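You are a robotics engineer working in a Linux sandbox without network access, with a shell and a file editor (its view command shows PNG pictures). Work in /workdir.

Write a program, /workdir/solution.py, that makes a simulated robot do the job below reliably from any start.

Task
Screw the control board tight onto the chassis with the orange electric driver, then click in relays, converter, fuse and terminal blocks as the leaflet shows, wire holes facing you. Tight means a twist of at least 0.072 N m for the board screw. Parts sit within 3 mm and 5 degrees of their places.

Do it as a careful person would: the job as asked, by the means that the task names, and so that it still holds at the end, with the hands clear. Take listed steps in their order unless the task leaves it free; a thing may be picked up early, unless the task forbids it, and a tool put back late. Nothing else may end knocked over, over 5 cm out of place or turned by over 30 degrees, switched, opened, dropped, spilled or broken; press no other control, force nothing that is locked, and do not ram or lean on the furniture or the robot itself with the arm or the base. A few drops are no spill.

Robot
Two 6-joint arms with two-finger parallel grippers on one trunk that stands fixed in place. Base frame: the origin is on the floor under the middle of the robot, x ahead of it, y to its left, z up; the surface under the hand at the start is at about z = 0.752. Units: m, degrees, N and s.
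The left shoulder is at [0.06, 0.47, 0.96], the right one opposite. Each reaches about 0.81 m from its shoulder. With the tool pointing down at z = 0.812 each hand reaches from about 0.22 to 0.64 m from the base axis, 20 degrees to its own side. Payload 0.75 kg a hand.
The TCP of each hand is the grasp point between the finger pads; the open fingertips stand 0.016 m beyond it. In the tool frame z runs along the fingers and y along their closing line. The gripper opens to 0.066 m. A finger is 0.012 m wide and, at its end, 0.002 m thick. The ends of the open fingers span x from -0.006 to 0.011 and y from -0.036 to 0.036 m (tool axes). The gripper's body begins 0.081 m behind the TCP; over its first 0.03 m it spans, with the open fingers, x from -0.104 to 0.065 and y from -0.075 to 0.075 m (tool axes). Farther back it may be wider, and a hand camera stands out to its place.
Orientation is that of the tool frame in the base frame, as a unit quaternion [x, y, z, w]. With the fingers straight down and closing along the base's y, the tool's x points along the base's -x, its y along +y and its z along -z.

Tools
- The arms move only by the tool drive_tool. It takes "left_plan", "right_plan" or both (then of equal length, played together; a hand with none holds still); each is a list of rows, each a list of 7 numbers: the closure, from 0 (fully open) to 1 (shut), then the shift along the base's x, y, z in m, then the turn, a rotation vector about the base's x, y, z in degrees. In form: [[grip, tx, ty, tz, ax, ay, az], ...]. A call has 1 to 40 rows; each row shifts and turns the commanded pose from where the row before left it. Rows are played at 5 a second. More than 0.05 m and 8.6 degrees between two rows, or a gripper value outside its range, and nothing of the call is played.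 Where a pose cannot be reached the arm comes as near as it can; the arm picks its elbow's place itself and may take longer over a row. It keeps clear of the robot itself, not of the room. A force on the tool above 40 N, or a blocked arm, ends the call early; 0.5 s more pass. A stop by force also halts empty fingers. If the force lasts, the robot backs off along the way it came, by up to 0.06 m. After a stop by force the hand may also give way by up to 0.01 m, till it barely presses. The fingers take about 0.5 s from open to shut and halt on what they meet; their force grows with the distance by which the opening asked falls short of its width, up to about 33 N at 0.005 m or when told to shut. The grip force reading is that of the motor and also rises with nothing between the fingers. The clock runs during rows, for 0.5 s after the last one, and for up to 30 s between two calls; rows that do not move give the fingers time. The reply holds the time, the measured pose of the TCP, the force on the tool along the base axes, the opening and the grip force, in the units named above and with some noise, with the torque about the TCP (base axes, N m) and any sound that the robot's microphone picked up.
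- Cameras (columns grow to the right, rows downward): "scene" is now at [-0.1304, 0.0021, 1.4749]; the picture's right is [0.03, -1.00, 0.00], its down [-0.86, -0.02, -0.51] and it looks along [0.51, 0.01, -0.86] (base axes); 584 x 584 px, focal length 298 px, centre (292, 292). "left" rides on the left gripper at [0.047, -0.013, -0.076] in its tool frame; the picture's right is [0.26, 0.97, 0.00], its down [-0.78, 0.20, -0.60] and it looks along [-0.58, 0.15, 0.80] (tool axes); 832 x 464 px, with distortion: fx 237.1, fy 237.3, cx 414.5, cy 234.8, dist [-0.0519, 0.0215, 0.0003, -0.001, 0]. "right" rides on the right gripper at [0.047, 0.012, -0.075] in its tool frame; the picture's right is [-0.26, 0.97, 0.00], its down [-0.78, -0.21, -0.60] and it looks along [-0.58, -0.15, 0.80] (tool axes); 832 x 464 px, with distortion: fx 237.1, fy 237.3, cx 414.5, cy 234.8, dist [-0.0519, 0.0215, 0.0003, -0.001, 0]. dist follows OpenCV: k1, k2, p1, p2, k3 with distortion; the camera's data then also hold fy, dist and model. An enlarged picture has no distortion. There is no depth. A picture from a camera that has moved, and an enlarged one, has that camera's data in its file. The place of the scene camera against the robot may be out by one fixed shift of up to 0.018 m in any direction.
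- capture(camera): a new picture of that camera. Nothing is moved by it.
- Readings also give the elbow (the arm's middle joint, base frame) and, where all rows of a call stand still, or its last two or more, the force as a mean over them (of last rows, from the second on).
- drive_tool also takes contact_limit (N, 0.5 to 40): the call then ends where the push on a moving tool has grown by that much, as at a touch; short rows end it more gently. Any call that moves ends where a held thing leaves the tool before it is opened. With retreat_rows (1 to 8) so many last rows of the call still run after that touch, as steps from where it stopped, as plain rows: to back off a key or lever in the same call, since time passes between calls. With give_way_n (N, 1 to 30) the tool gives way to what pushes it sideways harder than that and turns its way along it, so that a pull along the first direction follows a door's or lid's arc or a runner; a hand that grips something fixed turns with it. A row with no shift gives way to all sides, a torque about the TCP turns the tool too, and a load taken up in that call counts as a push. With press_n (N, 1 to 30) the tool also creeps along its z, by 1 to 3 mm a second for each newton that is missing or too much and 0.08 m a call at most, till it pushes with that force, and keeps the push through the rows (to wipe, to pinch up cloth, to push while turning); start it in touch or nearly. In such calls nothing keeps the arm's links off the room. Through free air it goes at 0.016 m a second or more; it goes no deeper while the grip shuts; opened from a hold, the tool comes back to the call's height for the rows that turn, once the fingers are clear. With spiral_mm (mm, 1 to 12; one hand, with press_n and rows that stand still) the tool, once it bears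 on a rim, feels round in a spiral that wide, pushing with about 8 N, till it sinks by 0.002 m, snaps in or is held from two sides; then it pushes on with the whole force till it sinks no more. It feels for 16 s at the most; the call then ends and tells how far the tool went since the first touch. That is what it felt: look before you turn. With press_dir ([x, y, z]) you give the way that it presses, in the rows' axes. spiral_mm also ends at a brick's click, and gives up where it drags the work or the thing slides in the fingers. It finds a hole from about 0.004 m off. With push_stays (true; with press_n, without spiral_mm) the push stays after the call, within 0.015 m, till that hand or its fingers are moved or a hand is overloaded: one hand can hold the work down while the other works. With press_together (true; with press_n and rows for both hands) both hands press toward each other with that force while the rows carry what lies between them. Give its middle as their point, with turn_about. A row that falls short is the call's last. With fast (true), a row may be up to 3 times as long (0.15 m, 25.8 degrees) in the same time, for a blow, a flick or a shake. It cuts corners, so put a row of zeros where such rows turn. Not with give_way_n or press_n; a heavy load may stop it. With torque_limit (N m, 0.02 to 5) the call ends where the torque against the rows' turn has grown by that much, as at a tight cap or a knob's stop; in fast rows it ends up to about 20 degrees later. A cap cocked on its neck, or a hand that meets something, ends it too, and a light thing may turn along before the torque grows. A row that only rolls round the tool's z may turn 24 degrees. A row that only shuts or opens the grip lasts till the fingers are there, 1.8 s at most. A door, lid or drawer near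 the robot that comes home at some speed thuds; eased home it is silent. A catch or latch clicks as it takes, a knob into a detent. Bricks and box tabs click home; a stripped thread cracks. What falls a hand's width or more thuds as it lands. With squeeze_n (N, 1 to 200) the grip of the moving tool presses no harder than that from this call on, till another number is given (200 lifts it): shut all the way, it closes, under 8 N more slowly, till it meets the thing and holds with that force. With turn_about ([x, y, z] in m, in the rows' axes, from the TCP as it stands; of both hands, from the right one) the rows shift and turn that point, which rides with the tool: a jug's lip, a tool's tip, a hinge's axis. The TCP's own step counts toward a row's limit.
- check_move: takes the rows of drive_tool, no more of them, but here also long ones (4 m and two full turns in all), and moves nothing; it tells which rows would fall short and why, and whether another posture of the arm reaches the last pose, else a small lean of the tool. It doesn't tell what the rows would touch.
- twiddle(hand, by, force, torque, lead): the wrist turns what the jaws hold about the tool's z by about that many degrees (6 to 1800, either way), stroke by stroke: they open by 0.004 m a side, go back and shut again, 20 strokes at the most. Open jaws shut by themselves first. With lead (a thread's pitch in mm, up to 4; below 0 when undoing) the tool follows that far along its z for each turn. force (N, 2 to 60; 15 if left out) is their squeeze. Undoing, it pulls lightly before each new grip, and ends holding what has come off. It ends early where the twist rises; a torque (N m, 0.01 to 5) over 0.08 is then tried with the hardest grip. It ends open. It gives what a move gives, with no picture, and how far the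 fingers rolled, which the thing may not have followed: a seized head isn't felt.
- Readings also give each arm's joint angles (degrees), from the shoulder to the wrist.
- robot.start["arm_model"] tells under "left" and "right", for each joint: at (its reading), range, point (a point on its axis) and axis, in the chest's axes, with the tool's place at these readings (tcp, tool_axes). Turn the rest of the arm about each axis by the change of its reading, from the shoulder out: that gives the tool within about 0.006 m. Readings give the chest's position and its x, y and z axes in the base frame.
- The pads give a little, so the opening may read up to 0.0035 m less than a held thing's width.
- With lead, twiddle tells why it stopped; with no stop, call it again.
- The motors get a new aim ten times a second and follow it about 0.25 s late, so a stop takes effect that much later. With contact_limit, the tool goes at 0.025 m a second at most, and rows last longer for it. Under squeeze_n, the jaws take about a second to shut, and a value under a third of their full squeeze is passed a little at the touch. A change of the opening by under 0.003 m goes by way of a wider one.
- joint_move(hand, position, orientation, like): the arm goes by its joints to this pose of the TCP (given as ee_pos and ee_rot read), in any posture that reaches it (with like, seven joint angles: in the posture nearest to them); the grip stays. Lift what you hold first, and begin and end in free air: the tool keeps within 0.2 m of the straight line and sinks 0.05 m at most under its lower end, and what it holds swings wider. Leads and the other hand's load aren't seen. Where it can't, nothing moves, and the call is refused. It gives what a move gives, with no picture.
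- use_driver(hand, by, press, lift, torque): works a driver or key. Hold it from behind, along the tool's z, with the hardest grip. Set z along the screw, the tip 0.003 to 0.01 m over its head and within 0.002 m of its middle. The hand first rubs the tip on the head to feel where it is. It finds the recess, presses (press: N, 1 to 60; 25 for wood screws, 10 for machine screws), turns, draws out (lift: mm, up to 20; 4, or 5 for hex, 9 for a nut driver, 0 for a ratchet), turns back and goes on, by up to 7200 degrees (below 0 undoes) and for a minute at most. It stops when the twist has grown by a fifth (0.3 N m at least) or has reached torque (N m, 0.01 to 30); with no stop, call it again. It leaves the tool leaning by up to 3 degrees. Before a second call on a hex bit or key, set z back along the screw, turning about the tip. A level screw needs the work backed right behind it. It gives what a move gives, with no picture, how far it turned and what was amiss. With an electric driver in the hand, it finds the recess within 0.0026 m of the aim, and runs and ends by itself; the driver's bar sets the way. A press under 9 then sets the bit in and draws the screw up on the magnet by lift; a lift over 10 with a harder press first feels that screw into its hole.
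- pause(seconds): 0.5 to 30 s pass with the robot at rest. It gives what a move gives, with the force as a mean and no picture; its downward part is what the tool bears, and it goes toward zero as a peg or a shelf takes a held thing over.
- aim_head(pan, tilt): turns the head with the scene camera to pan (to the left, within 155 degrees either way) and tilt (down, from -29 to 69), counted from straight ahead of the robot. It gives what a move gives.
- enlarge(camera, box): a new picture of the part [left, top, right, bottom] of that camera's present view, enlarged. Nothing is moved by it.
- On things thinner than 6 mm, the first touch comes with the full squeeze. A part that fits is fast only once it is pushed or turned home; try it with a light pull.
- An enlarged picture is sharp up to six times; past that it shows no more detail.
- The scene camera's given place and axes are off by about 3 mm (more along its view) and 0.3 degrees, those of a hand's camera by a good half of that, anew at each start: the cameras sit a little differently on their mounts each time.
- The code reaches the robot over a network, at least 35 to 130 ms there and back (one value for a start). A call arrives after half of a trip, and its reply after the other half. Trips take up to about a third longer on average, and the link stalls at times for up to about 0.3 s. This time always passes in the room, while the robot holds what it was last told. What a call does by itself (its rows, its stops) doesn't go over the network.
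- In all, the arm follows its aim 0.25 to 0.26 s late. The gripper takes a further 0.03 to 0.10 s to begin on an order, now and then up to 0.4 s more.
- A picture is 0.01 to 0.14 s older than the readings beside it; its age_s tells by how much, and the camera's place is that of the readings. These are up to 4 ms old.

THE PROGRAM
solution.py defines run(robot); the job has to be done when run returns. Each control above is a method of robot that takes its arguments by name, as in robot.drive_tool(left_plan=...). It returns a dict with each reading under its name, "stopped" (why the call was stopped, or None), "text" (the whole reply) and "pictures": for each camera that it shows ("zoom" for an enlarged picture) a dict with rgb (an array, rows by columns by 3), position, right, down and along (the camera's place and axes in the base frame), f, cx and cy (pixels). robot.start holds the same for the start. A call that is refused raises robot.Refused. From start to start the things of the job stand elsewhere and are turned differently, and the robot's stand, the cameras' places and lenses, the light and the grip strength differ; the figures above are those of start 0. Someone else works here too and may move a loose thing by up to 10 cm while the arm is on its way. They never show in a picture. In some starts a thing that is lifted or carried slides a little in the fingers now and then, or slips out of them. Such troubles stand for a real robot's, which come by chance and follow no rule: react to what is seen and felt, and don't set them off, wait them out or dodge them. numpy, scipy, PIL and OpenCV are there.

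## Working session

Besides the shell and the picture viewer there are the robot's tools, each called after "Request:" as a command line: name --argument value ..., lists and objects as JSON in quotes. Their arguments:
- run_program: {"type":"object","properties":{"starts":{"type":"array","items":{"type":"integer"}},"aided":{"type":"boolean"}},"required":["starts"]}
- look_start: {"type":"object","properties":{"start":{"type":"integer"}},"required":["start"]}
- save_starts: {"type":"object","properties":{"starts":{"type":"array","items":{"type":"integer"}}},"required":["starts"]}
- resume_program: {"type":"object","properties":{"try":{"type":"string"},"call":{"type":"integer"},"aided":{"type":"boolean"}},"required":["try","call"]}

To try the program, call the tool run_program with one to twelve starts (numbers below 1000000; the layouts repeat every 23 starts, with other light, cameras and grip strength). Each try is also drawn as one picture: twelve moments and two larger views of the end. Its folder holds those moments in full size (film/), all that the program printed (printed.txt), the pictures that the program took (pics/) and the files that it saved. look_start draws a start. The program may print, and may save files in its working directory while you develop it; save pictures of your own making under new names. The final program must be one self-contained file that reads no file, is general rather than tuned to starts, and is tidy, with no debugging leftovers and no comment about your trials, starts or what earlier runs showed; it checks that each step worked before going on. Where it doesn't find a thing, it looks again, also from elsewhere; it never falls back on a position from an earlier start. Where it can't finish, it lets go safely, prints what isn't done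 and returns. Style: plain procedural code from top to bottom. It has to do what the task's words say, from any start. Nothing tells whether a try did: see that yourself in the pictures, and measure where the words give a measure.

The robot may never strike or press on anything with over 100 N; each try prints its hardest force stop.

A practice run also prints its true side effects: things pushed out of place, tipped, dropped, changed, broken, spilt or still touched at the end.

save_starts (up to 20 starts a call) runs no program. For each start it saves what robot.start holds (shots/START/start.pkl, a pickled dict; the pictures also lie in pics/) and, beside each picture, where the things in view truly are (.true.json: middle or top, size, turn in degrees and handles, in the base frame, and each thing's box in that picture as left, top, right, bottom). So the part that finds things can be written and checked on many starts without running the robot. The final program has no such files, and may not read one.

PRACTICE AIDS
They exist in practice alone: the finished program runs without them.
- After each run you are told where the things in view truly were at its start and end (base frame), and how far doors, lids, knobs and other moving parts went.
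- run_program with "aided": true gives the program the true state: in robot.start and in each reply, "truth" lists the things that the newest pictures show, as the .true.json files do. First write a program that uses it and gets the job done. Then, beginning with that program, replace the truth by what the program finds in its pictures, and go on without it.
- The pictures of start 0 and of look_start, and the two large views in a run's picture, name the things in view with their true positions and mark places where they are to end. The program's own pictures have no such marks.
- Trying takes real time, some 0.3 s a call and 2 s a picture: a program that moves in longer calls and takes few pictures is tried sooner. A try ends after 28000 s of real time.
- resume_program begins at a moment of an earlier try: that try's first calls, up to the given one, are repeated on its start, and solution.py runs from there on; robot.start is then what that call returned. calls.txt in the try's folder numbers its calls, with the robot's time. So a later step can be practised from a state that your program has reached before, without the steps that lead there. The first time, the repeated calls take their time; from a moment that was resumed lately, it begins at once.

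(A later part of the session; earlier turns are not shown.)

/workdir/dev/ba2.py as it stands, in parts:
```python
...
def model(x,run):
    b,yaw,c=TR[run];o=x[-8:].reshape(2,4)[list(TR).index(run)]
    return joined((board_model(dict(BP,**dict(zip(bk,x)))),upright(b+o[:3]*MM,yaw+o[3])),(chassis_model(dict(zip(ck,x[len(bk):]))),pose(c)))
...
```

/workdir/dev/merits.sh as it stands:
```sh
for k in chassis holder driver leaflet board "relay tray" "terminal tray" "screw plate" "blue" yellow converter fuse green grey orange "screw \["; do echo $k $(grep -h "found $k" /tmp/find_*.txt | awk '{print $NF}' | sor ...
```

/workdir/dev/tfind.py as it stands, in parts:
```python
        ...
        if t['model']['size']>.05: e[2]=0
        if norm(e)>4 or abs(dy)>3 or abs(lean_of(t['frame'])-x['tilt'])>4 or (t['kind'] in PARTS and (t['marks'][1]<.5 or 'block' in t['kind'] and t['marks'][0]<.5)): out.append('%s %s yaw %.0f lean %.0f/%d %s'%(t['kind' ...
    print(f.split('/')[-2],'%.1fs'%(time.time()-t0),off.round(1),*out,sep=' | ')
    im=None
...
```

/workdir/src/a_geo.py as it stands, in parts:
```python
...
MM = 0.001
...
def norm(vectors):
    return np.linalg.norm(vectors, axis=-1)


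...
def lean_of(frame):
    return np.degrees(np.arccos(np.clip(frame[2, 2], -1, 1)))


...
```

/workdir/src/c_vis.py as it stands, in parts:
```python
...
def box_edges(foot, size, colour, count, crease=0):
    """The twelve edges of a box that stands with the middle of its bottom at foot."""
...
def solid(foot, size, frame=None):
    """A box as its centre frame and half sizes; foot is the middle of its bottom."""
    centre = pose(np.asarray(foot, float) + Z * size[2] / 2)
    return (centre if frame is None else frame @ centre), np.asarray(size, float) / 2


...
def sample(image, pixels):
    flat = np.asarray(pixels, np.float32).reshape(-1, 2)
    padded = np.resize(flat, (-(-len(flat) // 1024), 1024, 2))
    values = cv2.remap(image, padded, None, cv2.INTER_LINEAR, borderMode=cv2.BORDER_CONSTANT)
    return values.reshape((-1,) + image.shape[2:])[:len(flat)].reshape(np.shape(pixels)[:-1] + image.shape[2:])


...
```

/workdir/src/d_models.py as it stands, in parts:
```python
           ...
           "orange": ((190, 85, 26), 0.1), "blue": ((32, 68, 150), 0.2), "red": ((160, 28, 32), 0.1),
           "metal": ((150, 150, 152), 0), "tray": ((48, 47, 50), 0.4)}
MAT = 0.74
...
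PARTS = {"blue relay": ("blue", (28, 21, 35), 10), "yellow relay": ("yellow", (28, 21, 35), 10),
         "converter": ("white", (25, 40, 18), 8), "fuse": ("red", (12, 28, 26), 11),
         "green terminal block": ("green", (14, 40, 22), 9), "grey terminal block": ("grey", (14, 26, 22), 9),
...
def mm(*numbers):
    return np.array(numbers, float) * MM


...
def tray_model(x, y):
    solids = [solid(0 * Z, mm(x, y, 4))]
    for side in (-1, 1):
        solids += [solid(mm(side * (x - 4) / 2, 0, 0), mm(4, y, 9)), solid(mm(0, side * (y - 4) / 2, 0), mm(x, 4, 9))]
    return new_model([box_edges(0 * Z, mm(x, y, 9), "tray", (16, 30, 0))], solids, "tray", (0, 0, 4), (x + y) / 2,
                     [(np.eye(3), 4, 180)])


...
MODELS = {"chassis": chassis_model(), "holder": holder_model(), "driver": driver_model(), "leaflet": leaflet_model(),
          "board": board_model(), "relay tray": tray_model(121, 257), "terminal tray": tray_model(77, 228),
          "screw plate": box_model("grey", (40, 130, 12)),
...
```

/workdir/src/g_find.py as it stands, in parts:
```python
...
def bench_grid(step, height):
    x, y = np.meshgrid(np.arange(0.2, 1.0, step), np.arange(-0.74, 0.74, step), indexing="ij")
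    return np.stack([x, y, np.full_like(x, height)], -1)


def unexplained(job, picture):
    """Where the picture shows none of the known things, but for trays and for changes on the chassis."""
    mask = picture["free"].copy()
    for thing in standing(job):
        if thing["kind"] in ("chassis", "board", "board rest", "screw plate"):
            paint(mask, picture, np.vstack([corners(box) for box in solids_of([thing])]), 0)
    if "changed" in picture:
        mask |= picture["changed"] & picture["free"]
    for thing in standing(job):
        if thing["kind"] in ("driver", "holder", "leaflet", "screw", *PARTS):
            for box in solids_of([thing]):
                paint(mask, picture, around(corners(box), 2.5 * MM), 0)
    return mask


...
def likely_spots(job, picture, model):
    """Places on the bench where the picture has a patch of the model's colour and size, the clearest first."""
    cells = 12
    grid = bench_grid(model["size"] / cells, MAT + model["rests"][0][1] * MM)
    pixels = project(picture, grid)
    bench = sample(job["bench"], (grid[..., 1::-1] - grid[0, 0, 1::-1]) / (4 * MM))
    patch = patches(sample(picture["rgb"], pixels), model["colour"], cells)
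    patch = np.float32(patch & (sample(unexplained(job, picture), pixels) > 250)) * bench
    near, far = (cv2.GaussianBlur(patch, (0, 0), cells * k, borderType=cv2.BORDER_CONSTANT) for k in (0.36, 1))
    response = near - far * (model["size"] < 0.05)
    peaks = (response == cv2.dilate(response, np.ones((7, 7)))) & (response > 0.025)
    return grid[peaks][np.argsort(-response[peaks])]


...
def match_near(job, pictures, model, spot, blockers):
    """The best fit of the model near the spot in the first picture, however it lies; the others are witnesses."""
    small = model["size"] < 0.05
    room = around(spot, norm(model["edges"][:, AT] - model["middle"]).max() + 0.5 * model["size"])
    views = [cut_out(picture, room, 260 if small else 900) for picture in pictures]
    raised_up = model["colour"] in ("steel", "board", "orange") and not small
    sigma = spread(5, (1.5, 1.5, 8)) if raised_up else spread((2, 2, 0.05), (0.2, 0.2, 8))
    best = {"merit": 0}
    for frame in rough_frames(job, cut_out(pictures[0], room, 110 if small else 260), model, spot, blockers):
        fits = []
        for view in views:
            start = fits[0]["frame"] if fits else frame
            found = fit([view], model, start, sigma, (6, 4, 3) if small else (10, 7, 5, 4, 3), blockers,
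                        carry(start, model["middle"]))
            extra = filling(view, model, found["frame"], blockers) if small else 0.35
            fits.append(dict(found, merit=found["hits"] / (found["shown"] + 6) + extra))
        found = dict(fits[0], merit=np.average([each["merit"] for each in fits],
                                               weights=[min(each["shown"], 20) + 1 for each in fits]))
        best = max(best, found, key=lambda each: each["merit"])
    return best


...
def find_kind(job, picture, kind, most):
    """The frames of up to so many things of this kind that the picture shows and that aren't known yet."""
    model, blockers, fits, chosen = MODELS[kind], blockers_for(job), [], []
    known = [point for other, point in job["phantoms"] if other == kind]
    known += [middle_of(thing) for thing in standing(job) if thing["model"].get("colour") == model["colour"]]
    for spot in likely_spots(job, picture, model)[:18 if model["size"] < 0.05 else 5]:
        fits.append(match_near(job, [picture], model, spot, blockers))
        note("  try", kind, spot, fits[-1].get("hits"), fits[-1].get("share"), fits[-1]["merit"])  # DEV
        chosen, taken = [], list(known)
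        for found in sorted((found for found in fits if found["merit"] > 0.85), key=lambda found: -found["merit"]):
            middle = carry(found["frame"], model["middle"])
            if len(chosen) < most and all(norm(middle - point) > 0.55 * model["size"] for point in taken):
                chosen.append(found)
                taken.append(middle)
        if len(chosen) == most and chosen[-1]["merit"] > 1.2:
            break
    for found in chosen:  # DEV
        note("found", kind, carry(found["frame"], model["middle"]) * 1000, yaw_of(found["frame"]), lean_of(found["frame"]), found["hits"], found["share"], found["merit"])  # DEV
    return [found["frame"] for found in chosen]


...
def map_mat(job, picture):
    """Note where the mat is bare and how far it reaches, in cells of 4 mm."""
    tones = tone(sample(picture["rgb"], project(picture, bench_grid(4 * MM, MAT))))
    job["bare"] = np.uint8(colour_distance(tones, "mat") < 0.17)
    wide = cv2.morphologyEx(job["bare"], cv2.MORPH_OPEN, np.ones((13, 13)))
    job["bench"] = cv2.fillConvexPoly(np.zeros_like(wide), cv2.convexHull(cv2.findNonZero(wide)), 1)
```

```bash
cd /workdir && cat dev/e9.py dev/e11.py dev/e12.py | head -150; cat dev/all.py; python3 dev/all.py | head -60
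```

```text
def run(robot):
    robot=begin(robot);job=load(robot,'013*/job*board.pkl');L,R=job['arms']
    board=thing_of(job,'board')
    for (x,y),hole,pitch in (((0.487,-0.31),0,10),((0.329,-0.235),1,0)):
        s={'kind':'screw','model':MODELS['screw'],'frame':pose([x,y,0.74])};job['things'].append(s)
        g=inverse(s['frame'])@pointing(R,carry(s['frame'],mm(0,0,17.3)),pitch)@pose(-PAD)
        pick(job,R,s,g,0.009,0.04,0.018,spread((1.5,1.5,0.3),(1,1,0.01)))
        measure(job,R,0.018,sig=spread(1,3),at=mm(0,0,10))
        h=carry(board['frame'],mm(*SCREW_HOLES[hole],0))
        now=hand_frame(R)@R['hold'];spin=yaw_of(pointing(R,h)@pose(rotation=turn(Y,180)))-yaw_of(pointing(R,now[:3,3])@pose(rotation=turn(Y,180)))
        seat=upright(h,yaw_of(now)+spin)
        travel(job,R,joints_for(R,shifted(seat,Z*.02)@inverse(R['hold'])))
        travel(job,L,viewpoint(job,L,h,0.2,(30,40,22)));sight(job,L)
        glide(job,R,shifted(seat,Z*.005)@inverse(R['hold']));sight(job,R)
        measure(job,R,0.02,True,spread(1,3),mm(0,0,8));save(job,'over')
        settle(job,R,shifted(seat,Z*.003)@inverse(R['hold']),0.7)
        for dz in (-2,-5,-8):
            push(job,R,shifted(seat,Z*dz*MM)@inverse(R['hold']),-Z*.01,h)
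            f=measure(job,R,0.02,True,spread(1,3),mm(0,0,8));note('seat',twist_between(seat,f)/spread(1,1))
            if f[2,3]>h[2]+(dz+1.5)*MM: break
        s['frame']=f;set_opening(job,R,0.02);R['load']=None
        glide(job,R,shifted(hand_frame(R),Z*.04));set_opening(job,R,0.066)
        pics=[scene_picture(job,around(h,0.03)),hand_picture(job,L,around(h+Z*.008,0.02),1100),hand_picture(job,R,around(h+Z*.008,0.02))]
        r=search(pics,s['model'],f,spread(1,4),blockers_for(job,[s]));note('left at',r['share'],twist_between(seat,r['frame'])/spread(1,1),truth(robot,'board screw',h))
        s['frame']=r['frame'];save(job,'screw')

def run(robot):
    robot=begin(robot);job=load(robot,'015*/job_0180*.pkl');L,R=job['arms']
    h=carry(thing_of(job,'chassis')['frame'],mm(63,-100,19.6))
    top=h+Z*.0085;seat=upright(top,35)
    def st():
        robot.capture(camera='scene')
        s=truth(robot,'board screw',h)
        note('   ',s['centre'],s['yaw'],[(t['name'][:25],t.get('now')) for t in robot.truth if 'now' in t],robot.r['right_ft_torque'],robot.r['right_contact_force'],robot.r['t'])
    for F in (3,7,8.5,10,11):
        r=push(job,R,shifted(seat,-Z*.003)@inverse(R['hold']),-Z*F,top,2);st()
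        for i in range(2 if F<10 else 4):
            take_readings(job,robot.pause(seconds=0.5));note(twist_between(seat,hand_frame(R)@R['hold'])/spread(1,1));st()
    for F in (10,12):
        r=push(job,R,shifted(seat,-Z*.0075)@inverse(R['hold']),-Z*F,top,2);st()
        for i in range(6):
            take_readings(job,robot.pause(seconds=0.5));note(twist_between(seat,hand_frame(R)@R['hold'])/spread(1,1));st()
    glide(job,R,shifted(hand_frame(R),Z*.03));hand_picture(job,L,around(h,0.03),1100)

def run(robot):
    robot=begin(robot);job=load(robot,'013*/job*board.pkl');L,R=job['arms']
    board=thing_of(job,'board')
    p=min([t for t in job['things'] if t['kind']=='blue relay'],key=lambda t:-t['frame'][1,3])
    seat=board['frame']@pose(mm(48.3,56.3,2))
    best=None
    for pitch in range(0,60,5):
        for spin in (0,90,180,270):
            for flip in (0,180):
                g=grip_frame(mm(0,0,24),spin,pitch);s=seat@upright(0*Z,flip);q=[joints_for(L,f@g,spare=1) for f in (p['frame'],s,shifted(s,Z*.04))]
                if best is None and all(x is not None for x in q): best=g,s;note(spin,pitch,flip,q[0],q[1])
    g,seat=best;rim=shifted(seat,Z*.008)
    pick(job,L,p,g,0.028,0.05,0.03)
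    measure(job,L,0.03,at=mm(0,0,17))
    travel(job,L,joints_for(L,shifted(rim,Z*.03)@inverse(L['hold'])))
    travel(job,R,viewpoint(job,R,rim[:3,3],0.2,(30,40,22)));sight(job,R)
    glide(job,L,shifted(rim,Z*.005)@inverse(L['hold']));sight(job,L)
    measure(job,L,0.03,True,at=mm(0,0,12))
    settle(job,L,shifted(rim,Z*.003)@inverse(L['hold']),0.7)
    f=measure(job,L,0.03,True,at=mm(0,0,12));note('rim',twist_between(rim,f)/spread(1,1));save(job,'over')
    for off in ((0,0),(0.8,0),(0,0.8),(-1.3,0),(0,-1.3),(2,0),(0,2),(0,0)):
        o=mm(*off,0)
        settle(job,L,shifted(rim,o+Z*.002)@inverse(L['hold']),0.7,2)
        push(job,L,shifted(rim,o-Z*.003)@inverse(L['hold']),-Z*.01,rim[:3,3])
        note('OFF',off,twist_between(rim,hand_frame(L)@L['hold'])/spread(1,1))
    f=measure(job,L,0.03,True,at=mm(0,0,12));note('rim',twist_between(rim,f)/spread(1,1))
    if f[2,3]<rim[2,3]-0.0015:
        for F in (0.01,3,6,9,12,16,20):
            r=push(job,L,seat@inverse(L['hold']),-Z*F,rim[:3,3])
            f=measure(job,L,0.03,True,at=mm(0,0,12));note('seat',F,twist_between(seat,f)/spread(1,1),truth(robot,'blue relay',seat[:3,3])['foot_top_z'])
        for F in (2,5):
            r=push(job,L,hand_frame(L),Z*F,rim[:3,3])
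            f=measure(job,L,0.03,True,at=mm(0,0,12));note('pull',F,twist_between(seat,f)/spread(1,1),truth(robot,'blue relay',seat[:3,3])['foot_top_z'])
import json,pickle,numpy as np,cv2
ab={'control board':'B','board screw':'s','blue relay':'bR','yellow relay':'yR','white converter':'conv','red fuse carrier':'fuse','grey terminal block':'gyT','green terminal block':'gnT','orange terminal block':'oT','control chassis':'C','electric cross screwdriver':'D'}
for s in range(23):
    things={}
    for c in ['scene','left','right']:
        for t in json.load(open(f'shots/{s}/pics/000_{c}.true.json'))['things']:
            k=(t['name'],tuple(t.get('centre',t.get('top',[0]))))
            if k not in things: things[k]=t
    o=[]
    for k,t in things.items():
        if t['name'] in ab:
            c=t['centre']
            o.append(f"{ab[t['name']]}({c[0]*100:.0f},{c[1]*100:.0f}"+(f",y{t['yaw']:.0f}" if ab[t['name']] in 'BCD' else '')+(f",T{t['tilt']}" if t['tilt'] else '')+")")
        else: o.append(str(t))
    print(s,' '.join(o))
ims=[]
for s in range(23):
    d=pickle.load(open(f'shots/{s}/start.pkl','rb'))
    im=d['pictures']['scene']['rgb'][80:340,50:560,::-1].copy()
    cv2.putText(im,str(s),(5,20),0,0.7,(0,255,255),2)
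    ims.append(im)
ims.append(ims[0]*0)
for j in range(2):
    cv2.imwrite(f'view/all{j}.png',np.vstack([np.hstack(ims[j*12+i*3:j*12+i*3+3]) for i in range(4)]))
0 B(37,24,y-86) s(49,-31) s(31,-17) s(33,-24) s(50,-43) bR(42,43) yR(59,33) yR(50,50) bR(27,-0) conv(59,11) fuse(70,25) gyT(56,-8) gnT(38,-22) oT(59,-19) C(43,-5,y-90) D(57,-34,y-90)
1 B(45,30,y-102) s(38,-9) s(46,-41) s(37,6) s(44,-44) bR(69,12) yR(40,1) yR(75,31) bR(61,49) conv(63,35) fuse(54,50) gyT(45,-24) gnT(51,-21) oT(37,-14) C(53,0,y-90) {'name': 'terminal tray', 'centre': [0.516, -0.271, 0.744], 'size': [0.23, 0.08, 0.009], 'yaw': -90.0, 'tilt': 0, 'foot_top_z': [0.74, 0.749], 'box': [320, 321, 381, 340]}
2 B(35,36,y-96) s(39,-28,T81) s(26,-1) s(57,-7) bR(57,47) yR(51,42) yR(57,25) bR(60,-0) conv(42,64) fuse(60,18) gyT(30,-5) gnT(30,-38) oT(36,-11) C(43,10,y-90) D(57,-19,y-90) {'name': 'way bar (green end pushed in: it drives in; red: o', 'centre': [0.569, -0.187, 0.848], 'moves': 'slides', 'axis': [-1.0, 0.0, -0.01], 'now': 0.005, 'shut_open': [-0.005, 0.005]}
3 B(39,32,y-92) s(29,10) s(40,-49) s(30,-36) s(39,-43) bR(60,32) yR(63,9) yR(46,46) bR(55,36) conv(70,19) fuse(59,52) gyT(33,-5) gnT(55,-38) oT(51,-18) D(62,-29,y-90) {'name': 'way bar (green end pushed in: it drives in; red: o', 'centre': [0.619, -0.288, 0.848], 'moves': 'slides', 'axis': [-1.0, 0.0, -0.01], 'now': 0.005, 'shut_open': [-0.005, 0.005]}
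4 B(35,29,y-86) s(57,-23) s(42,-47) s(37,-25) s(56,-15) bR(63,-1) yR(28,0) yR(56,23) bR(29,12) conv(65,23) fuse(51,29) gyT(39,-52) gnT(29,-19) oT(48,-52) C(43,-5,y-90) D(57,-34,y-90)
5 B(36,33,y-87) s(37,-46) s(60,-13) s(40,-45) bR(57,20) yR(46,50) yR(58,50) bR(72,40) conv(57,35) fuse(65,6) gyT(36,-17) gnT(34,-8) C(48,0,y-90) {'name': 'relay tray', 'centre': [0.573, 0.313, 0.744], 'size': [0.26, 0.125, 0.009], 'yaw': -93.0, 'tilt': 0, 'foot_top_z': [0.74, 0.749], 'box': [181, 235, 249, 260]} {'name': 'terminal tray', 'centre': [0.474, -0.295, 0.744], 'size': [0.23, 0.08, 0.009], 'yaw': -88.0, 'tilt': 0, 'foot_top_z': [0.74, 0.749], 'box': [336, 257, 398, 275]} D(62,-29,y-90)
6 B(46,23,y-97) s(36,-51) s(40,-22) s(36,-20) s(39,-13) bR(66,32) yR(38,-4) yR(65,24) bR(61,38) conv(51,41) fuse(67,17) gyT(55,-56) gnT(43,-42) oT(45,-24) C(53,-5,y-90) {'name': 'terminal tray', 'centre': [0.515, -0.37, 0.744], 'size': [0.23, 0.08, 0.009], 'yaw': -90.0, 'tilt': 0, 'foot_top_z': [0.74, 0.749], 'box': [342, 317, 406, 340]}
7 B(37,36,y-91) s(29,-34) s(42,-24) s(31,-6) s(29,-38) bR(58,10) yR(30,21) yR(50,28) bR(47,57) conv(64,37) fuse(56,39) gyT(40,-41) gnT(51,-13) oT(42,-15) C(43,5,y-90) D(57,-24,y-90)
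8 B(36,26,y-90) s(35,12) s(26,-6) s(27,-3) bR(56,-10) yR(65,23) yR(56,20) bR(59,-3) conv(47,43) fuse(42,12) gyT(51,-39) gnT(46,-32) oT(43,-56) C(43,-5,y-90) {'name': 'relay tray', 'centre': [0.535, 0.27, 0.744], 'size': [0.26, 0.125, 0.009], 'yaw': -90.0, 'tilt': 0, 'foot_top_z': [0.74, 0.749], 'box': [151, 258, 236, 292]} D(57,-34,y-90)
9 B(42,41,y-90) s(35,25) s(36,-1) bR(62,19) yR(30,35) yR(43,27) bR(58,51) conv(65,39) fuse(47,55) gyT(34,-26) gnT(36,-32) oT(39,-40) C(48,10,y-90) D(62,-19,y-90) {'name': 'terminal tray', 'centre': [0.465, -0.22, 0.744], 'size': [0.23, 0.08, 0.009], 'yaw': -90.0, 'tilt': 0, 'foot_top_z': [0.74, 0.749], 'box': [348, 297, 426, 324]} {'name': 'way bar (green end pushed in: it drives in; red: o', 'centre': [0.619, -0.187, 0.848], 'moves': 'slides', 'axis': [-1.0, 0.0, -0.01], 'now': 0.005, 'shut_open': [-0.005, 0.005]}
10 B(40,30,y-94) s(42,-17) s(34,-11) bR(50,52) yR(63,26) yR(55,30) bR(62,38) conv(73,34) fuse(44,48) gyT(39,-30) gnT(58,-17) oT(55,-26) C(48,0,y-90) {'name': 'relay tray', 'centre': [0.585, 0.32, 0.744], 'size': [0.26, 0.125, 0.009], 'yaw': -90.0, 'tilt': 0, 'foot_top_z': [0.74, 0.749], 'box': [185, 261, 250, 284]} D(62,-29,y-90) {'name': 'terminal tray', 'centre': [0.465, -0.32, 0.744], 'size': [0.23, 0.08, 0.009], 'yaw': -90.0, 'tilt': 0, 'foot_top_z': [0.74, 0.749], 'box': [342, 286, 403, 303]}
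11 B(38,39,y-93) s(62,2) s(43,-8) s(34,-34) s(60,-0,T13) bR(73,50) yR(56,43) yR(56,51) bR(57,56) conv(63,10) fuse(67,44) gyT(34,3) gnT(54,-24) oT(62,-11) {'name': 'terminal tray', 'centre': [0.465, -0.22, 0.744], 'size': [0.23, 0.08, 0.009], 'yaw': -90.0, 'tilt': 0, 'foot_top_z': [0.74, 0.749], 'box': [345, 338, 422, 366]} D(62,-19,y-90)
12 B(32,16,y-90) s(45,-46) s(26,-31) s(30,-33) s(35,-41) bR(66,18) yR(59,-13) yR(58,-2) bR(68,25) conv(39,30) fuse(57,-9) gyT(29,-55) gnT(56,-23) oT(38,-33) D(57,-44,y-90) {'name': 'way bar (green end pushed in: it drives in; red: o', 'centre': [0.569, -0.438, 0.848], 'moves': 'slides', 'axis': [-1.0, 0.0, -0.01], 'now': 0.005, 'shut_open': [-0.005, 0.005]}
13 B(37,45,y-89) s(51,-28) s(40,-32) s(26,-24) s(32,-6) bR(56,61) yR(55,45) yR(57,40) bR(48,59) conv(55,34) fuse(66,46) gyT(32,-27) gnT(49,-18) oT(49,-36) C(43,10,y-90) D(57,-19,y-90)
14 B(34,28,y-91) s(26,-15) s(40,-52) s(53,-21) s(42,-33) bR(62,14) yR(57,-6) yR(74,29) bR(55,29) conv(47,46) fuse(46,12) gyT(36,-37) gnT(57,-17) oT(34,-22) {'name': 'relay tray', 'centre': [0.52, 0.272, 0.744], 'size': [0.26, 0.125, 0.009], 'yaw': -90.0, 'tilt': 0, 'foot_top_z': [0.74, 0.749], 'box': [164, 269, 245, 299]} C(43,-5,y-90)
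15 B(39,33,y-100) s(36,-48) s(45,-27) s(40,-29) s(54,-39) bR(50,50) yR(55,23) yR(68,34) bR(60,38) conv(74,39) fuse(62,1) gyT(34,-14) gnT(34,-38) oT(40,-22) C(48,0,y-90) D(62,-29,y-90)
16 B(39,29,y-81) s(44,-29) s(32,-20) s(30,-8) bR(42,46) yR(61,12) yR(71,40) bR(71,26) conv(57,36) fuse(61,-4) gyT(42,-17) gnT(54,-31) oT(32,-37) C(48,0,y-90) {'name': 'relay tray', 'centre': [0.577, 0.31, 0.744], 'size': [0.26, 0.125, 0.009], 'yaw': -89.0, 'tilt': 0, 'foot_top_z': [0.74, 0.749], 'box': [178, 210, 252, 236]} D(62,-29,y-90)
17 B(40,36,y-75) s(36,-37) s(54,-24) bR(63,8) yR(60,30) yR(46,56) bR(61,55) conv(58,39) fuse(64,18) gyT(63,3) gnT(55,-33) oT(32,-31) C(48,5,y-90) {'name': 'relay tray', 'centre': [0.611, 0.361, 0.744], 'size': [0.26, 0.125, 0.009], 'yaw': -99.0, 'tilt': 0, 'foot_top_z': [0.74, 0.749], 'box': [206, 288, 269, 318]} D(62,-24,y-90) {'name': 'terminal tray', 'centre': [0.456, -0.279, 0.744], 'size': [0.23, 0.08, 0.009], 'yaw': -93.0, 'tilt': 0, 'foot_top_z': [0.74, 0.749], 'box': [358, 333, 424, 361]}
18 B(36,31,y-78) s(46,-44) s(54,-18) s(48,-26) s(30,-40) bR(27,14) yR(57,25) yR(59,50) bR(71,29) conv(58,9) fuse(61,-1) gyT(50,-33) gnT(57,-10) oT(50,-41) C(43,0,y-90) D(57,-29,y-90)
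19 B(41,45,y-87) s(35,-5) s(36,-2) s(42,-11) s(57,-7) bR(52,64) yR(74,39) yR(60,42) bR(56,51) conv(64,20) fuse(34,17) gyT(36,-28) gnT(48,-39) oT(55,-34) {'name': 'relay tray', 'centre': [0.585, 0.42, 0.744], 'size': [0.26, 0.125, 0.009], 'yaw': -90.0, 'tilt': 0, 'foot_top_z': [0.74, 0.749], 'box': [176, 276, 246, 303]} C(48,10,y-90)
20 B(42,31,y-91) s(60,-18) s(40,-39) s(30,-28) bR(60,40) yR(61,22) yR(60,53) bR(75,33) conv(68,45) fuse(57,17) gyT(35,-12) gnT(40,-31) oT(36,-16) C(48,0,y-90) D(62,-29,y-90) {'name': 'terminal tray', 'centre': [0.465, -0.32, 0.744], 'size': [0.23, 0.08, 0.009], 'yaw': -90.0, 'tilt': 0, 'foot_top_z': [0.74, 0.749], 'box': [360, 281, 439, 303]}
21 B(35,18,y-92) s(56,-22) s(29,-61) s(29,-28) s(48,-33) bR(56,-4) yR(62,-15) yR(59,31) bR(63,8) conv(50,20) fuse(29,-2) gyT(27,-51) gnT(61,-25) oT(34,-54) {'name': 'relay tray', 'centre': [0.513, 0.142, 0.744], 'size': [0.26, 0.125, 0.009], 'yaw': -94.0, 'tilt': 0, 'foot_top_z': [0.74, 0.749], 'box': [169, 241, 241, 277]} C(43,-15,y-90)
22 B(42,31,y-93) s(31,-25) s(48,-17) bR(33,14) yR(61,34) yR(60,40) bR(75,25) conv(70,38) fuse(32,-1) gyT(34,-38) gnT(63,-16) oT(48,-39) {'name': 'relay tray', 'centre': [0.588, 0.308, 0.744], 'size': [0.26, 0.125, 0.009], 'yaw': -89.0, 'tilt': 0, 'foot_top_z': [0.74, 0.749], 'box': [178, 281, 254, 307]} C(48,0,y-90) D(62,-29,y-90)
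```

View /workdir/view/find_010_start6.jpg

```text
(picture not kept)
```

```bash
cd /workdir && python3 - <<'E'
import re
p='src/d_models.py';s=open(p).read()
s=s.replace('"tray": ((48, 47, 50), 0.4)}','"tray": ((48, 47, 50), 0.4), "pale": ((190, 190, 190), 0.25)}')
s=s.replace('"converter": ("white",','"converter": ("pale",')
s=s.replace('box_edges(0 * Z, mm(x, y, 9), "tray", (16, 30, 0))','box_edges(0 * Z, mm(x, y, 5.5), "tray", (16, 30, 0))')
s=s.replace('tray_model(121, 257)','tray_model(122, 261)').replace('tray_model(77, 228)','tray_model(77, 231)')
open(p,'w').write(s)
p='src/g_find.py';s=open(p).read()
s=s.replace('''    return grid[peaks][np''','''    peaks &= grid[..., 0] < (0.85 if model["size"] < 0.05 else 1)
    return grid[peaks][np''')
s=s.replace('''if small else 0.35
''','''if small else 0.35
            extra += 0.15 * (model["colour"] == "metal") * (1 + (lean_of(start) < 45))
''')
open(p,'w').write(s)
E
(python3 dev/tfind.py runs/010_start{1,2,6,11}/pano.pkl & python3 dev/tfind.py runs/010_start{12,17,23,44}/pano.pkl; wait); bash dev/merits.sh
```

```text
010_start12 | 4.8s | [ 8.2  3.2 -0. ] | screw [ 3.6 -3.4 -4. ] yaw 0 lean 0/0 [0. 0.]
010_start17 | 6.3s | [ 3.2 -3.8 -0. ] | relay tray [-190.3  398.2    0. ] yaw -81 lean 0/0 [0. 0.] | terminal tray [ 564.7 -165.7    0. ] yaw 3 lean 0/0 [0. 0.] | yellow relay [ 4.2  1.7 -3.5] yaw 0 lean 0/0 [0.68 1.  ] | converter [ 4.1  2.4 -4. ] yaw 0 lean 0/0 [1. 1.] | grey terminal block [-0.1 -0.   0. ] yaw -0 lean 0/0 [0.5 1. ] | screw [104.1  29.3  -0. ] yaw 0 lean 0/0 [0. 0.] | screw [ -31.2 -147.9   -6.3] yaw 0 lean 82/0 [0. 0.]
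010_start23 | 4.9s | [-3.5 -1.7 -0. ] | relay tray [-108.9 -681.6    0. ] yaw -1 lean 0/0 [0. 0.] | yellow relay [ 5.3  3.2 -3.5] yaw -0 lean 0/0 [1. 1.] | grey terminal block [-0.1 -0.6 -0. ] yaw -0 lean 0/0 [0. 1.] | screw [-3.2  1.6  4. ] yaw 0 lean 0/0 [0. 0.] | screw [   8.5 -118.7    4. ] yaw 0 lean 0/0 [0. 0.]
010_start44 | 4.9s | [-0.1 -5.  -0. ] | yellow relay [ 4.9 -0.1  0.5] yaw 0 lean 0/0 [0. 1.] | converter [ 6.8  1.  -4. ] yaw -1 lean 0/0 [1. 1.] | green terminal block [ 0.2 -2.7 -0. ] yaw -0 lean 0/0 [0. 1.] | orange terminal block [-3.5  0.1 -0. ] yaw 180 lean 0/0 [0. 1.] | screw [-4.3  1.4 -0. ] yaw 0 lean 0/0 [0. 0.] | screw [-10.7   2.   12. ] yaw 0 lean 0/0 [0. 0.]
010_start1 | 5.8s | [ 8.  -1.6 -0. ] | terminal tray [ 114.1 -418.6    0. ] yaw 90 lean 0/0 [0. 0.] | converter [ 4.7  2.6 -4. ] yaw 1 lean 0/0 [0. 1.] | green terminal block [ 3.4 -1.6 -4. ] yaw 0 lean 0/0 [1. 1.] | grey terminal block [-0.4  0.1 -0. ] yaw 0 lean 0/0 [0. 1.] | orange terminal block [-1.4 -0.6 -0. ] yaw 179 lean 0/0 [0. 1.]
010_start2 | 5.6s | [-0.8 -5.8 -0. ] | blue relay [ 2.9  2.7 -3.5] yaw 0 lean 0/0 [1. 1.] | yellow relay [ 2.7  2.7 -3.5] yaw -0 lean 0/0 [1. 1.] | yellow relay [-0.1  1.1  0.5] yaw 4 lean 0/0 [0.69 1.  ] | green terminal block [-1.2 -1.  -0. ] yaw -179 lean 0/0 [0. 1.] | orange terminal block [-1.  -0.4 -0. ] yaw 1 lean 0/0 [0. 1.] | screw [98.2 46.4  7. ] yaw 0 lean 0/81 [0. 0.]
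010_start6 | 5.2s | [ 1.4 -4.2 -0. ] | terminal tray [ 5.4 -1.9  0. ] yaw -0 lean 0/0 [0. 0.] | blue relay [ 6.   2.5 -3.5] yaw 0 lean 0/0 [1. 1.] | blue relay [ 5.3  3.  -3.5] yaw -0 lean 0/0 [1. 1.] | yellow relay [ 5.9  1.9 -3.5] yaw 1 lean 0/0 [1. 1.] | fuse [ 5.9  1.3 -4. ] yaw -0 lean 0/0 [0.83 1.  ]
010_start11 | 6.0s | [ 2.5  2.1 -0. ] | terminal tray [ 4.2 -1.2  0. ] yaw 0 lean 0/0 [0. 0.] | blue relay [ 3.1  2.3 -3.5] yaw -0 lean 0/0 [1. 1.] | yellow relay [ 2.9  2.3 -3.5] yaw -0 lean 0/0 [0.52 1.  ] | yellow relay [ 2.4  2.8 -3.5] yaw 0 lean 0/0 [0.78 1.  ] | orange terminal block [-0.2 -0.5 -0. ] yaw -1 lean 0/0 [0. 1.] | screw [ 3.7  0.1 -6.3] yaw 0 lean 82/13 [0. 0.]
chassis 1.03 1.08 1.1 1.11 1.12 1.12 1.15 | rejected 0.531 0.502 0.489 0.471
holder 1.15 1.22 1.25 1.26 1.26 1.28 1.28 | rejected 0.735 0.668 0.649
driver 1.21 1.21 1.24 1.27 1.28 1.28 1.29 | rejected
leaflet 1.02 1.02 1.02 1.05 1.06 1.07 1.07 | rejected
board 1.16 1.17 1.17 1.19 1.2 1.22 1.27 | rejected
relay tray 1.02 1.02 1.02 1.18 1.2 1.22 1.23 | rejected 0.85 0.831 0.792 0.735
terminal tray 1.04 1.16 1.18 1.18 1.18 1.18 1.22 | rejected 0.85 0.792 0.754 0.696
screw plate 1.08 1.21 1.21 1.23 1.23 1.24 1.25 | rejected 0.796 0.772 0.757 0.755
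blue 1.64 1.67 1.72 1.75 1.77 1.77 1.77 | rejected
yellow 1.45 1.47 1.53 1.57 1.62 1.66 1.68 | rejected
converter 1.4 1.57 1.59 1.62 1.68 1.68 1.78 | rejected
fuse 1.31 1.37 1.52 1.54 1.59 1.62 1.73 | rejected
green 1.63 1.64 1.66 1.67 1.68 1.7 1.73 | rejected
grey 1.34 1.39 1.52 1.52 1.57 1.68 1.69 | rejected 0.496 0.146 0.0497 0
orange 1.54 1.57 1.58 1.61 1.61 1.63 1.64 | rejected
screw \[ 0.936 0.988 1.1 1.14 1.24 1.26 1.29 | rejected 0.85 0.849 0.846 0.831
```

```bash
cd /workdir && grep -h tray /tmp/find_010_start{6,17,23,1}.txt | cut -c1-120 | head -50
```

```text
[0]   try relay tray [0.63 0.23 0.74] 13 0.65 0.85
[0]   try relay tray [ 0.52 -0.37  0.74] 35 0.761 1.02
[0]   try relay tray [ 0.87 -0.71  0.74] 30 0.652 0.927
[0]   try relay tray [ 0.69 -0.71  0.74] 34 0.739 1
[0]   try relay tray [0.44 0.6  0.74] 45 0.978 1.22
[0] found relay tray [446.59 656.96 744.  ] 90.2 0.093 45 0.978 1.22
[0]   try terminal tray [0.62 0.25 0.74] 15 0.714 0.906
[0]   try terminal tray [ 0.52 -0.38  0.74] 43 0.935 1.18
[0]   try terminal tray [ 0.62 -0.7   0.74] 37 0.804 1.06
[0]   try terminal tray [0.43 0.59 0.74] 44 0.957 1.2
[0]   try terminal tray [ 1.   -0.69  0.74] 21 0.583 0.85
[0] found terminal tray [ 521.72 -376.07  744.  ] -0.0141 0.0351 43 0.935 1.18
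[0]   try relay tray [0.61 0.33 0.74] 33 0.717 0.985
[0]   try relay tray [ 0.46 -0.28  0.74] 23 0.5 0.792
[0]   try relay tray [0.98 0.42 0.74] 30 1 1.18
[0]   try relay tray [ 0.98 -0.45  0.74] 20 0.833 1.02
[0]   try relay tray [0.39 0.7  0.74] 46 1 1.23
[0] found relay tray [423.92 755.43 744.  ] -90 0.0599 46 1 1.23
[0]   try terminal tray [0.61 0.33 0.74] 32 0.696 0.965
[0]   try terminal tray [ 0.46 -0.29  0.74] 31 0.674 0.946
[0]   try terminal tray [ 0.98 -0.48  0.74] 25 0.833 1.04
[0]   try terminal tray [0.98 0.49 0.74] 30 0.667 0.938
[0]   try terminal tray [0.39 0.7  0.74] 46 1 1.23
[0] found terminal tray [1023.94 -448.46  744.  ] -0.0432 0.00961 25 0.833 1.04
[0]   try relay tray [ 0.41 -0.37  0.74] 35 0.761 1.02
[0]   try relay tray [0.54 0.3  0.74] 13 0.812 0.941
[0] found relay tray [ 437.61 -388.31  744.  ] 0.0163 0.0259 35 0.761 1.02
[0]   try terminal tray [ 0.42 -0.37  0.74] 44 0.957 1.2
[0]   try terminal tray [0.53 0.29 0.74] 28 0.609 0.888
[0]   try terminal tray [0.93 0.39 0.74] 30 1 1.18
[0]   try terminal tray [ 0.61 -0.7   0.74] 37 0.804 1.06
[0]   try terminal tray [ 0.57 -0.09  0.74] 0 0 0.35
[0] found terminal tray [969.23 353.51 744.  ] -0.268 0.00287 30 1 1.18
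[0]   try relay tray [ 0.52 -0.28  0.74] 17 0.37 0.677
[0]   try relay tray [0.63 0.3  0.74] 41 0.891 1.14
[0]   try relay tray [0.46 0.65 0.74] 44 0.957 1.2
[0] found relay tray [450.45 709.15 744.  ] 90.1 0.097 44 0.957 1.2
[0]   try terminal tray [ 0.52 -0.29  0.74] 12 0.4 0.683
[0]   try terminal tray [0.61 0.3  0.74] 21 0.457 0.754
[0]   try terminal tray [ 0.65 -0.65  0.74] 42 0.913 1.16
[0]   try terminal tray [0.44 0.65 0.74] 44 0.957 1.2
[0]   try terminal tray [0.39 0.2  0.74] 30 0.652 0.927
[0] found terminal tray [ 638.16 -691.18  744.  ] 89.8 0.0279 42 0.913 1.16
```

```bash
cd /workdir && python3 - <<'E'
p='src/d_models.py';s=open(p).read()
s=s.replace('''        solids += [solid(mm(side * (x - 4) / 2, 0, 0), mm(4, y, 9)), solid(mm(0, side * (y - 4) / 2, 0), mm(x, 4, 9))]
''','''        solids += [solid(mm(side * (x - 5) / 2, 0, 0), mm(5, y, 6)), solid(mm(0, side * (y - 5) / 2, 0), mm(x, 5, 6))]
''').replace('mm(x, y, 5.5)','mm(x, y, 6)')
open(p,'w').write(s)
p='src/g_find.py';s=open(p).read()
s=s.replace('''    bench = sample(job["bench"], (grid[..., 1::-1] - grid[0, 0, 1::-1]) / (4 * MM))
''','')
s=s.replace("> 250)) * bench","> 250)) * on_map(job[\"bench\"], grid)")
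s=s.replace('''def unexplained(''','''def on_map(cells, points):
    """What a map of the bench, in cells of 4 mm, holds at these points."""
    return sample(cells, (np.asarray(points)[..., 1::-1] - [-0.74, 0.2]) / (4 * MM))


def unexplained(''')
s=s.replace('''            if len(chosen) < most and all(norm(middle - point) > 0.55 * model["size"] for point in taken):
''','''            alone = all(norm(middle - point) > 0.55 * model["size"] for point in taken)
            if len(chosen) < most and alone and on_map(job["bench"], middle):
''')
s=s.replace('''    wide = cv2.morphologyEx(job["bare"], cv2.MORPH_OPEN, np.ones((13, 13)))
    job["bench"] = cv2.fillConvexPoly(np.zeros_like(wide), cv2.convexHull(cv2.findNonZero(wide)), 1)
''','''    labels = cv2.connectedComponents(cv2.morphologyEx(job["bare"], cv2.MORPH_OPEN, np.ones((3, 3))))[1]
    mat = cv2.morphologyEx(np.uint8(labels == np.bincount(labels[labels > 0]).argmax()), cv2.MORPH_OPEN, np.ones((13, 13)))
    job["bench"] = cv2.fillConvexPoly(np.zeros_like(mat), cv2.convexHull(cv2.findNonZero(mat)), 1)
''')
open(p,'w').write(s)
p='dev/tfind.py';s=open(p).read()
s=s.replace("print(f.split('/')[-2],","B=bench_grid(.004,0)[job['bench']>0]\n    print(f.split('/')[-2],B.min(0)[:2],B.max(0)[:2],")
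s=s.replace("or 'block' in t['kind'] and t['marks'][0]<.5","").replace("abs(dy)>3","(abs(dy)>3 and not (abs(dy)>177 and t['marks'][0]<.5))")
open(p,'w').write(s)
E
(python3 dev/tfind.py runs/010_start{1,2,6,11}/pano.pkl & python3 dev/tfind.py runs/010_start{12,17,23,44}/pano.pkl; wait); bash dev/merits.sh | grep -e tray -e screw
```

```text
010_start12 | [ 0.24 -0.74] | [0.95 0.51] | 5.5s | [ 8.2  3.2 -0. ]
010_start17 | [ 0.28 -0.6 ] | [0.98 0.7 ] | 6.9s | [ 3.3 -3.8 -0. ] | screw [100.9  31.1   4. ] yaw 0 lean 0/0 [0. 0.] | screw [ -31.2 -147.9   -6.3] yaw 0 lean 82/0 [0. 0.]
010_start23 | [ 0.23 -0.7 ] | [0.93 0.6 ] | 5.5s | [-3.  -1.7 -0. ] | relay tray [4.  1.9 0. ] yaw -1 lean 0/0 [0. 0.] | screw [  11.6 -120.9   -0. ] yaw 0 lean 0/0 [0. 0.]
010_start44 | [ 0.23 -0.74] | [0.93 0.5 ] | 7.6s | [-0.1 -5.1  0. ] | yellow relay [ 4.9 -0.   0.5] yaw 0 lean 0/0 [0. 1.] | screw [-4.3  1.5 -0. ] yaw 0 lean 0/0 [0. 0.] | screw [-10.7   2.1  12. ] yaw 0 lean 0/0 [0. 0.]
010_start1 | [ 0.34 -0.66] | [1.   0.65] | 6.6s | [ 8.  -1.6 -0. ]
010_start2 | [ 0.23 -0.56] | [0.93 0.74] | 5.8s | [-1.3 -5.7  0. ] | yellow relay [0.4 1.  0.5] yaw 4 lean 0/0 [0.69 1.  ] | screw [102.2  45.    3. ] yaw 0 lean 0/81 [0. 0.]
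010_start6 | [ 0.34 -0.71] | [1.  0.6] | 6.3s | [ 1.4 -4.2 -0. ]
010_start11 | [ 0.28 -0.55] | [1.   0.74] | 7.2s | [ 2.5  2.1 -0. ] | MISSING relay tray | blue relay [ 3.1  2.3 -3.5] yaw -0 lean 0/0 [1. 1.] | yellow relay [ 2.9  2.3 -3.5] yaw -0 lean 0/0 [0.52 1.  ] | yellow relay [ 2.4  2.8 -3.5] yaw 0 lean 0/0 [0.78 1.  ] | screw [ 3.7  0.1 -6.3] yaw 0 lean 82/13 [0. 0.]
relay tray 0.891 0.895 1 1.04 1.04 1.07 1.1 | rejected 0.83 0.819 0.819 0.809
terminal tray 0.942 1.04 1.22 1.23 1.24 1.25 1.25 | rejected 0.799 0.799 0.779 0.738
screw plate 1.08 1.21 1.21 1.23 1.23 1.24 1.25 | rejected 0.85 0.772 0.683 0.662
screw \[ 0.936 0.986 1.04 1.14 1.24 1.29 1.31 | rejected 0.85 0.842 0.836 0.835
```

```bash
cd /workdir && grep -h "screw \[" /tmp/find_010_start{2,44}.txt | awk '$NF>0.8' | cut -c1-120; grep -h "relay tray" /tmp/find_010_start11.txt; python3 - <<'E'
import cv2,numpy as np
a=cv2.imread('view/screws_010_start1.jpg');b=cv2.imread('view/screws_010_start12.jpg')
cv2.imwrite('view/t.jpg',np.vstack([a,b]))
E
```

```text
[0]   try screw [ 0.39 -0.28  0.75] 16 0.571 1.04
[0]   try screw [ 0.49 -0.24  0.75] 19 0.731 1.39
[0]   try screw [ 0.57 -0.08  0.75] 16 0.842 1.41
[0]   try screw [ 0.26 -0.02  0.75] 16 0.762 1.24
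[0] found screw [574.73 -76.91 752.  ] -0.154 0.0152 16 0.842 1.41
[0] found screw [ 489.89 -236.69  752.  ] 1.67 0.0204 19 0.731 1.39
[0] found screw [259.93 -18.74 752.  ] 0.0496 0.0199 16 0.762 1.24
[0] found screw [ 390.72 -281.35  748.01] -1.36 82 16 0.571 1.04
[0]   try screw [ 0.29 -0.29  0.75] 19 0.76 1.39
[0]   try screw [ 0.48 -0.33  0.75] 18 0.75 1.33
[0]   try screw [ 0.55 -0.23  0.75] 18 0.692 1.31
[0]   try screw [ 0.28 -0.61  0.75] 23 0.767 1.36
[0] found screw [ 288.23 -287.84  752.  ] -2.36 0.0251 19 0.76 1.39
[0] found screw [ 282.6  -617.67  752.  ] -3.82 0.0277 23 0.767 1.36
[0] found screw [ 482.41 -333.2   752.  ] 0.5 0.00733 18 0.75 1.33
[0] found screw [ 545.27 -225.02  764.  ] 0.591 0.0106 18 0.692 1.31
[0]   try relay tray [ 0.47 -0.21  0.74] 19 0.288 0.614
[0]   try relay tray [0.55 0.44 0.74] 46 0.5 0.819
[0]   try relay tray [0.98 0.65 0.74] 29 0.315 0.646
[0]   try relay tray [ 0.98 -0.44  0.74] 27 0.355 0.679
[0]   try relay tray [ 0.63 -0.55  0.74] 40 0.455 0.776
```

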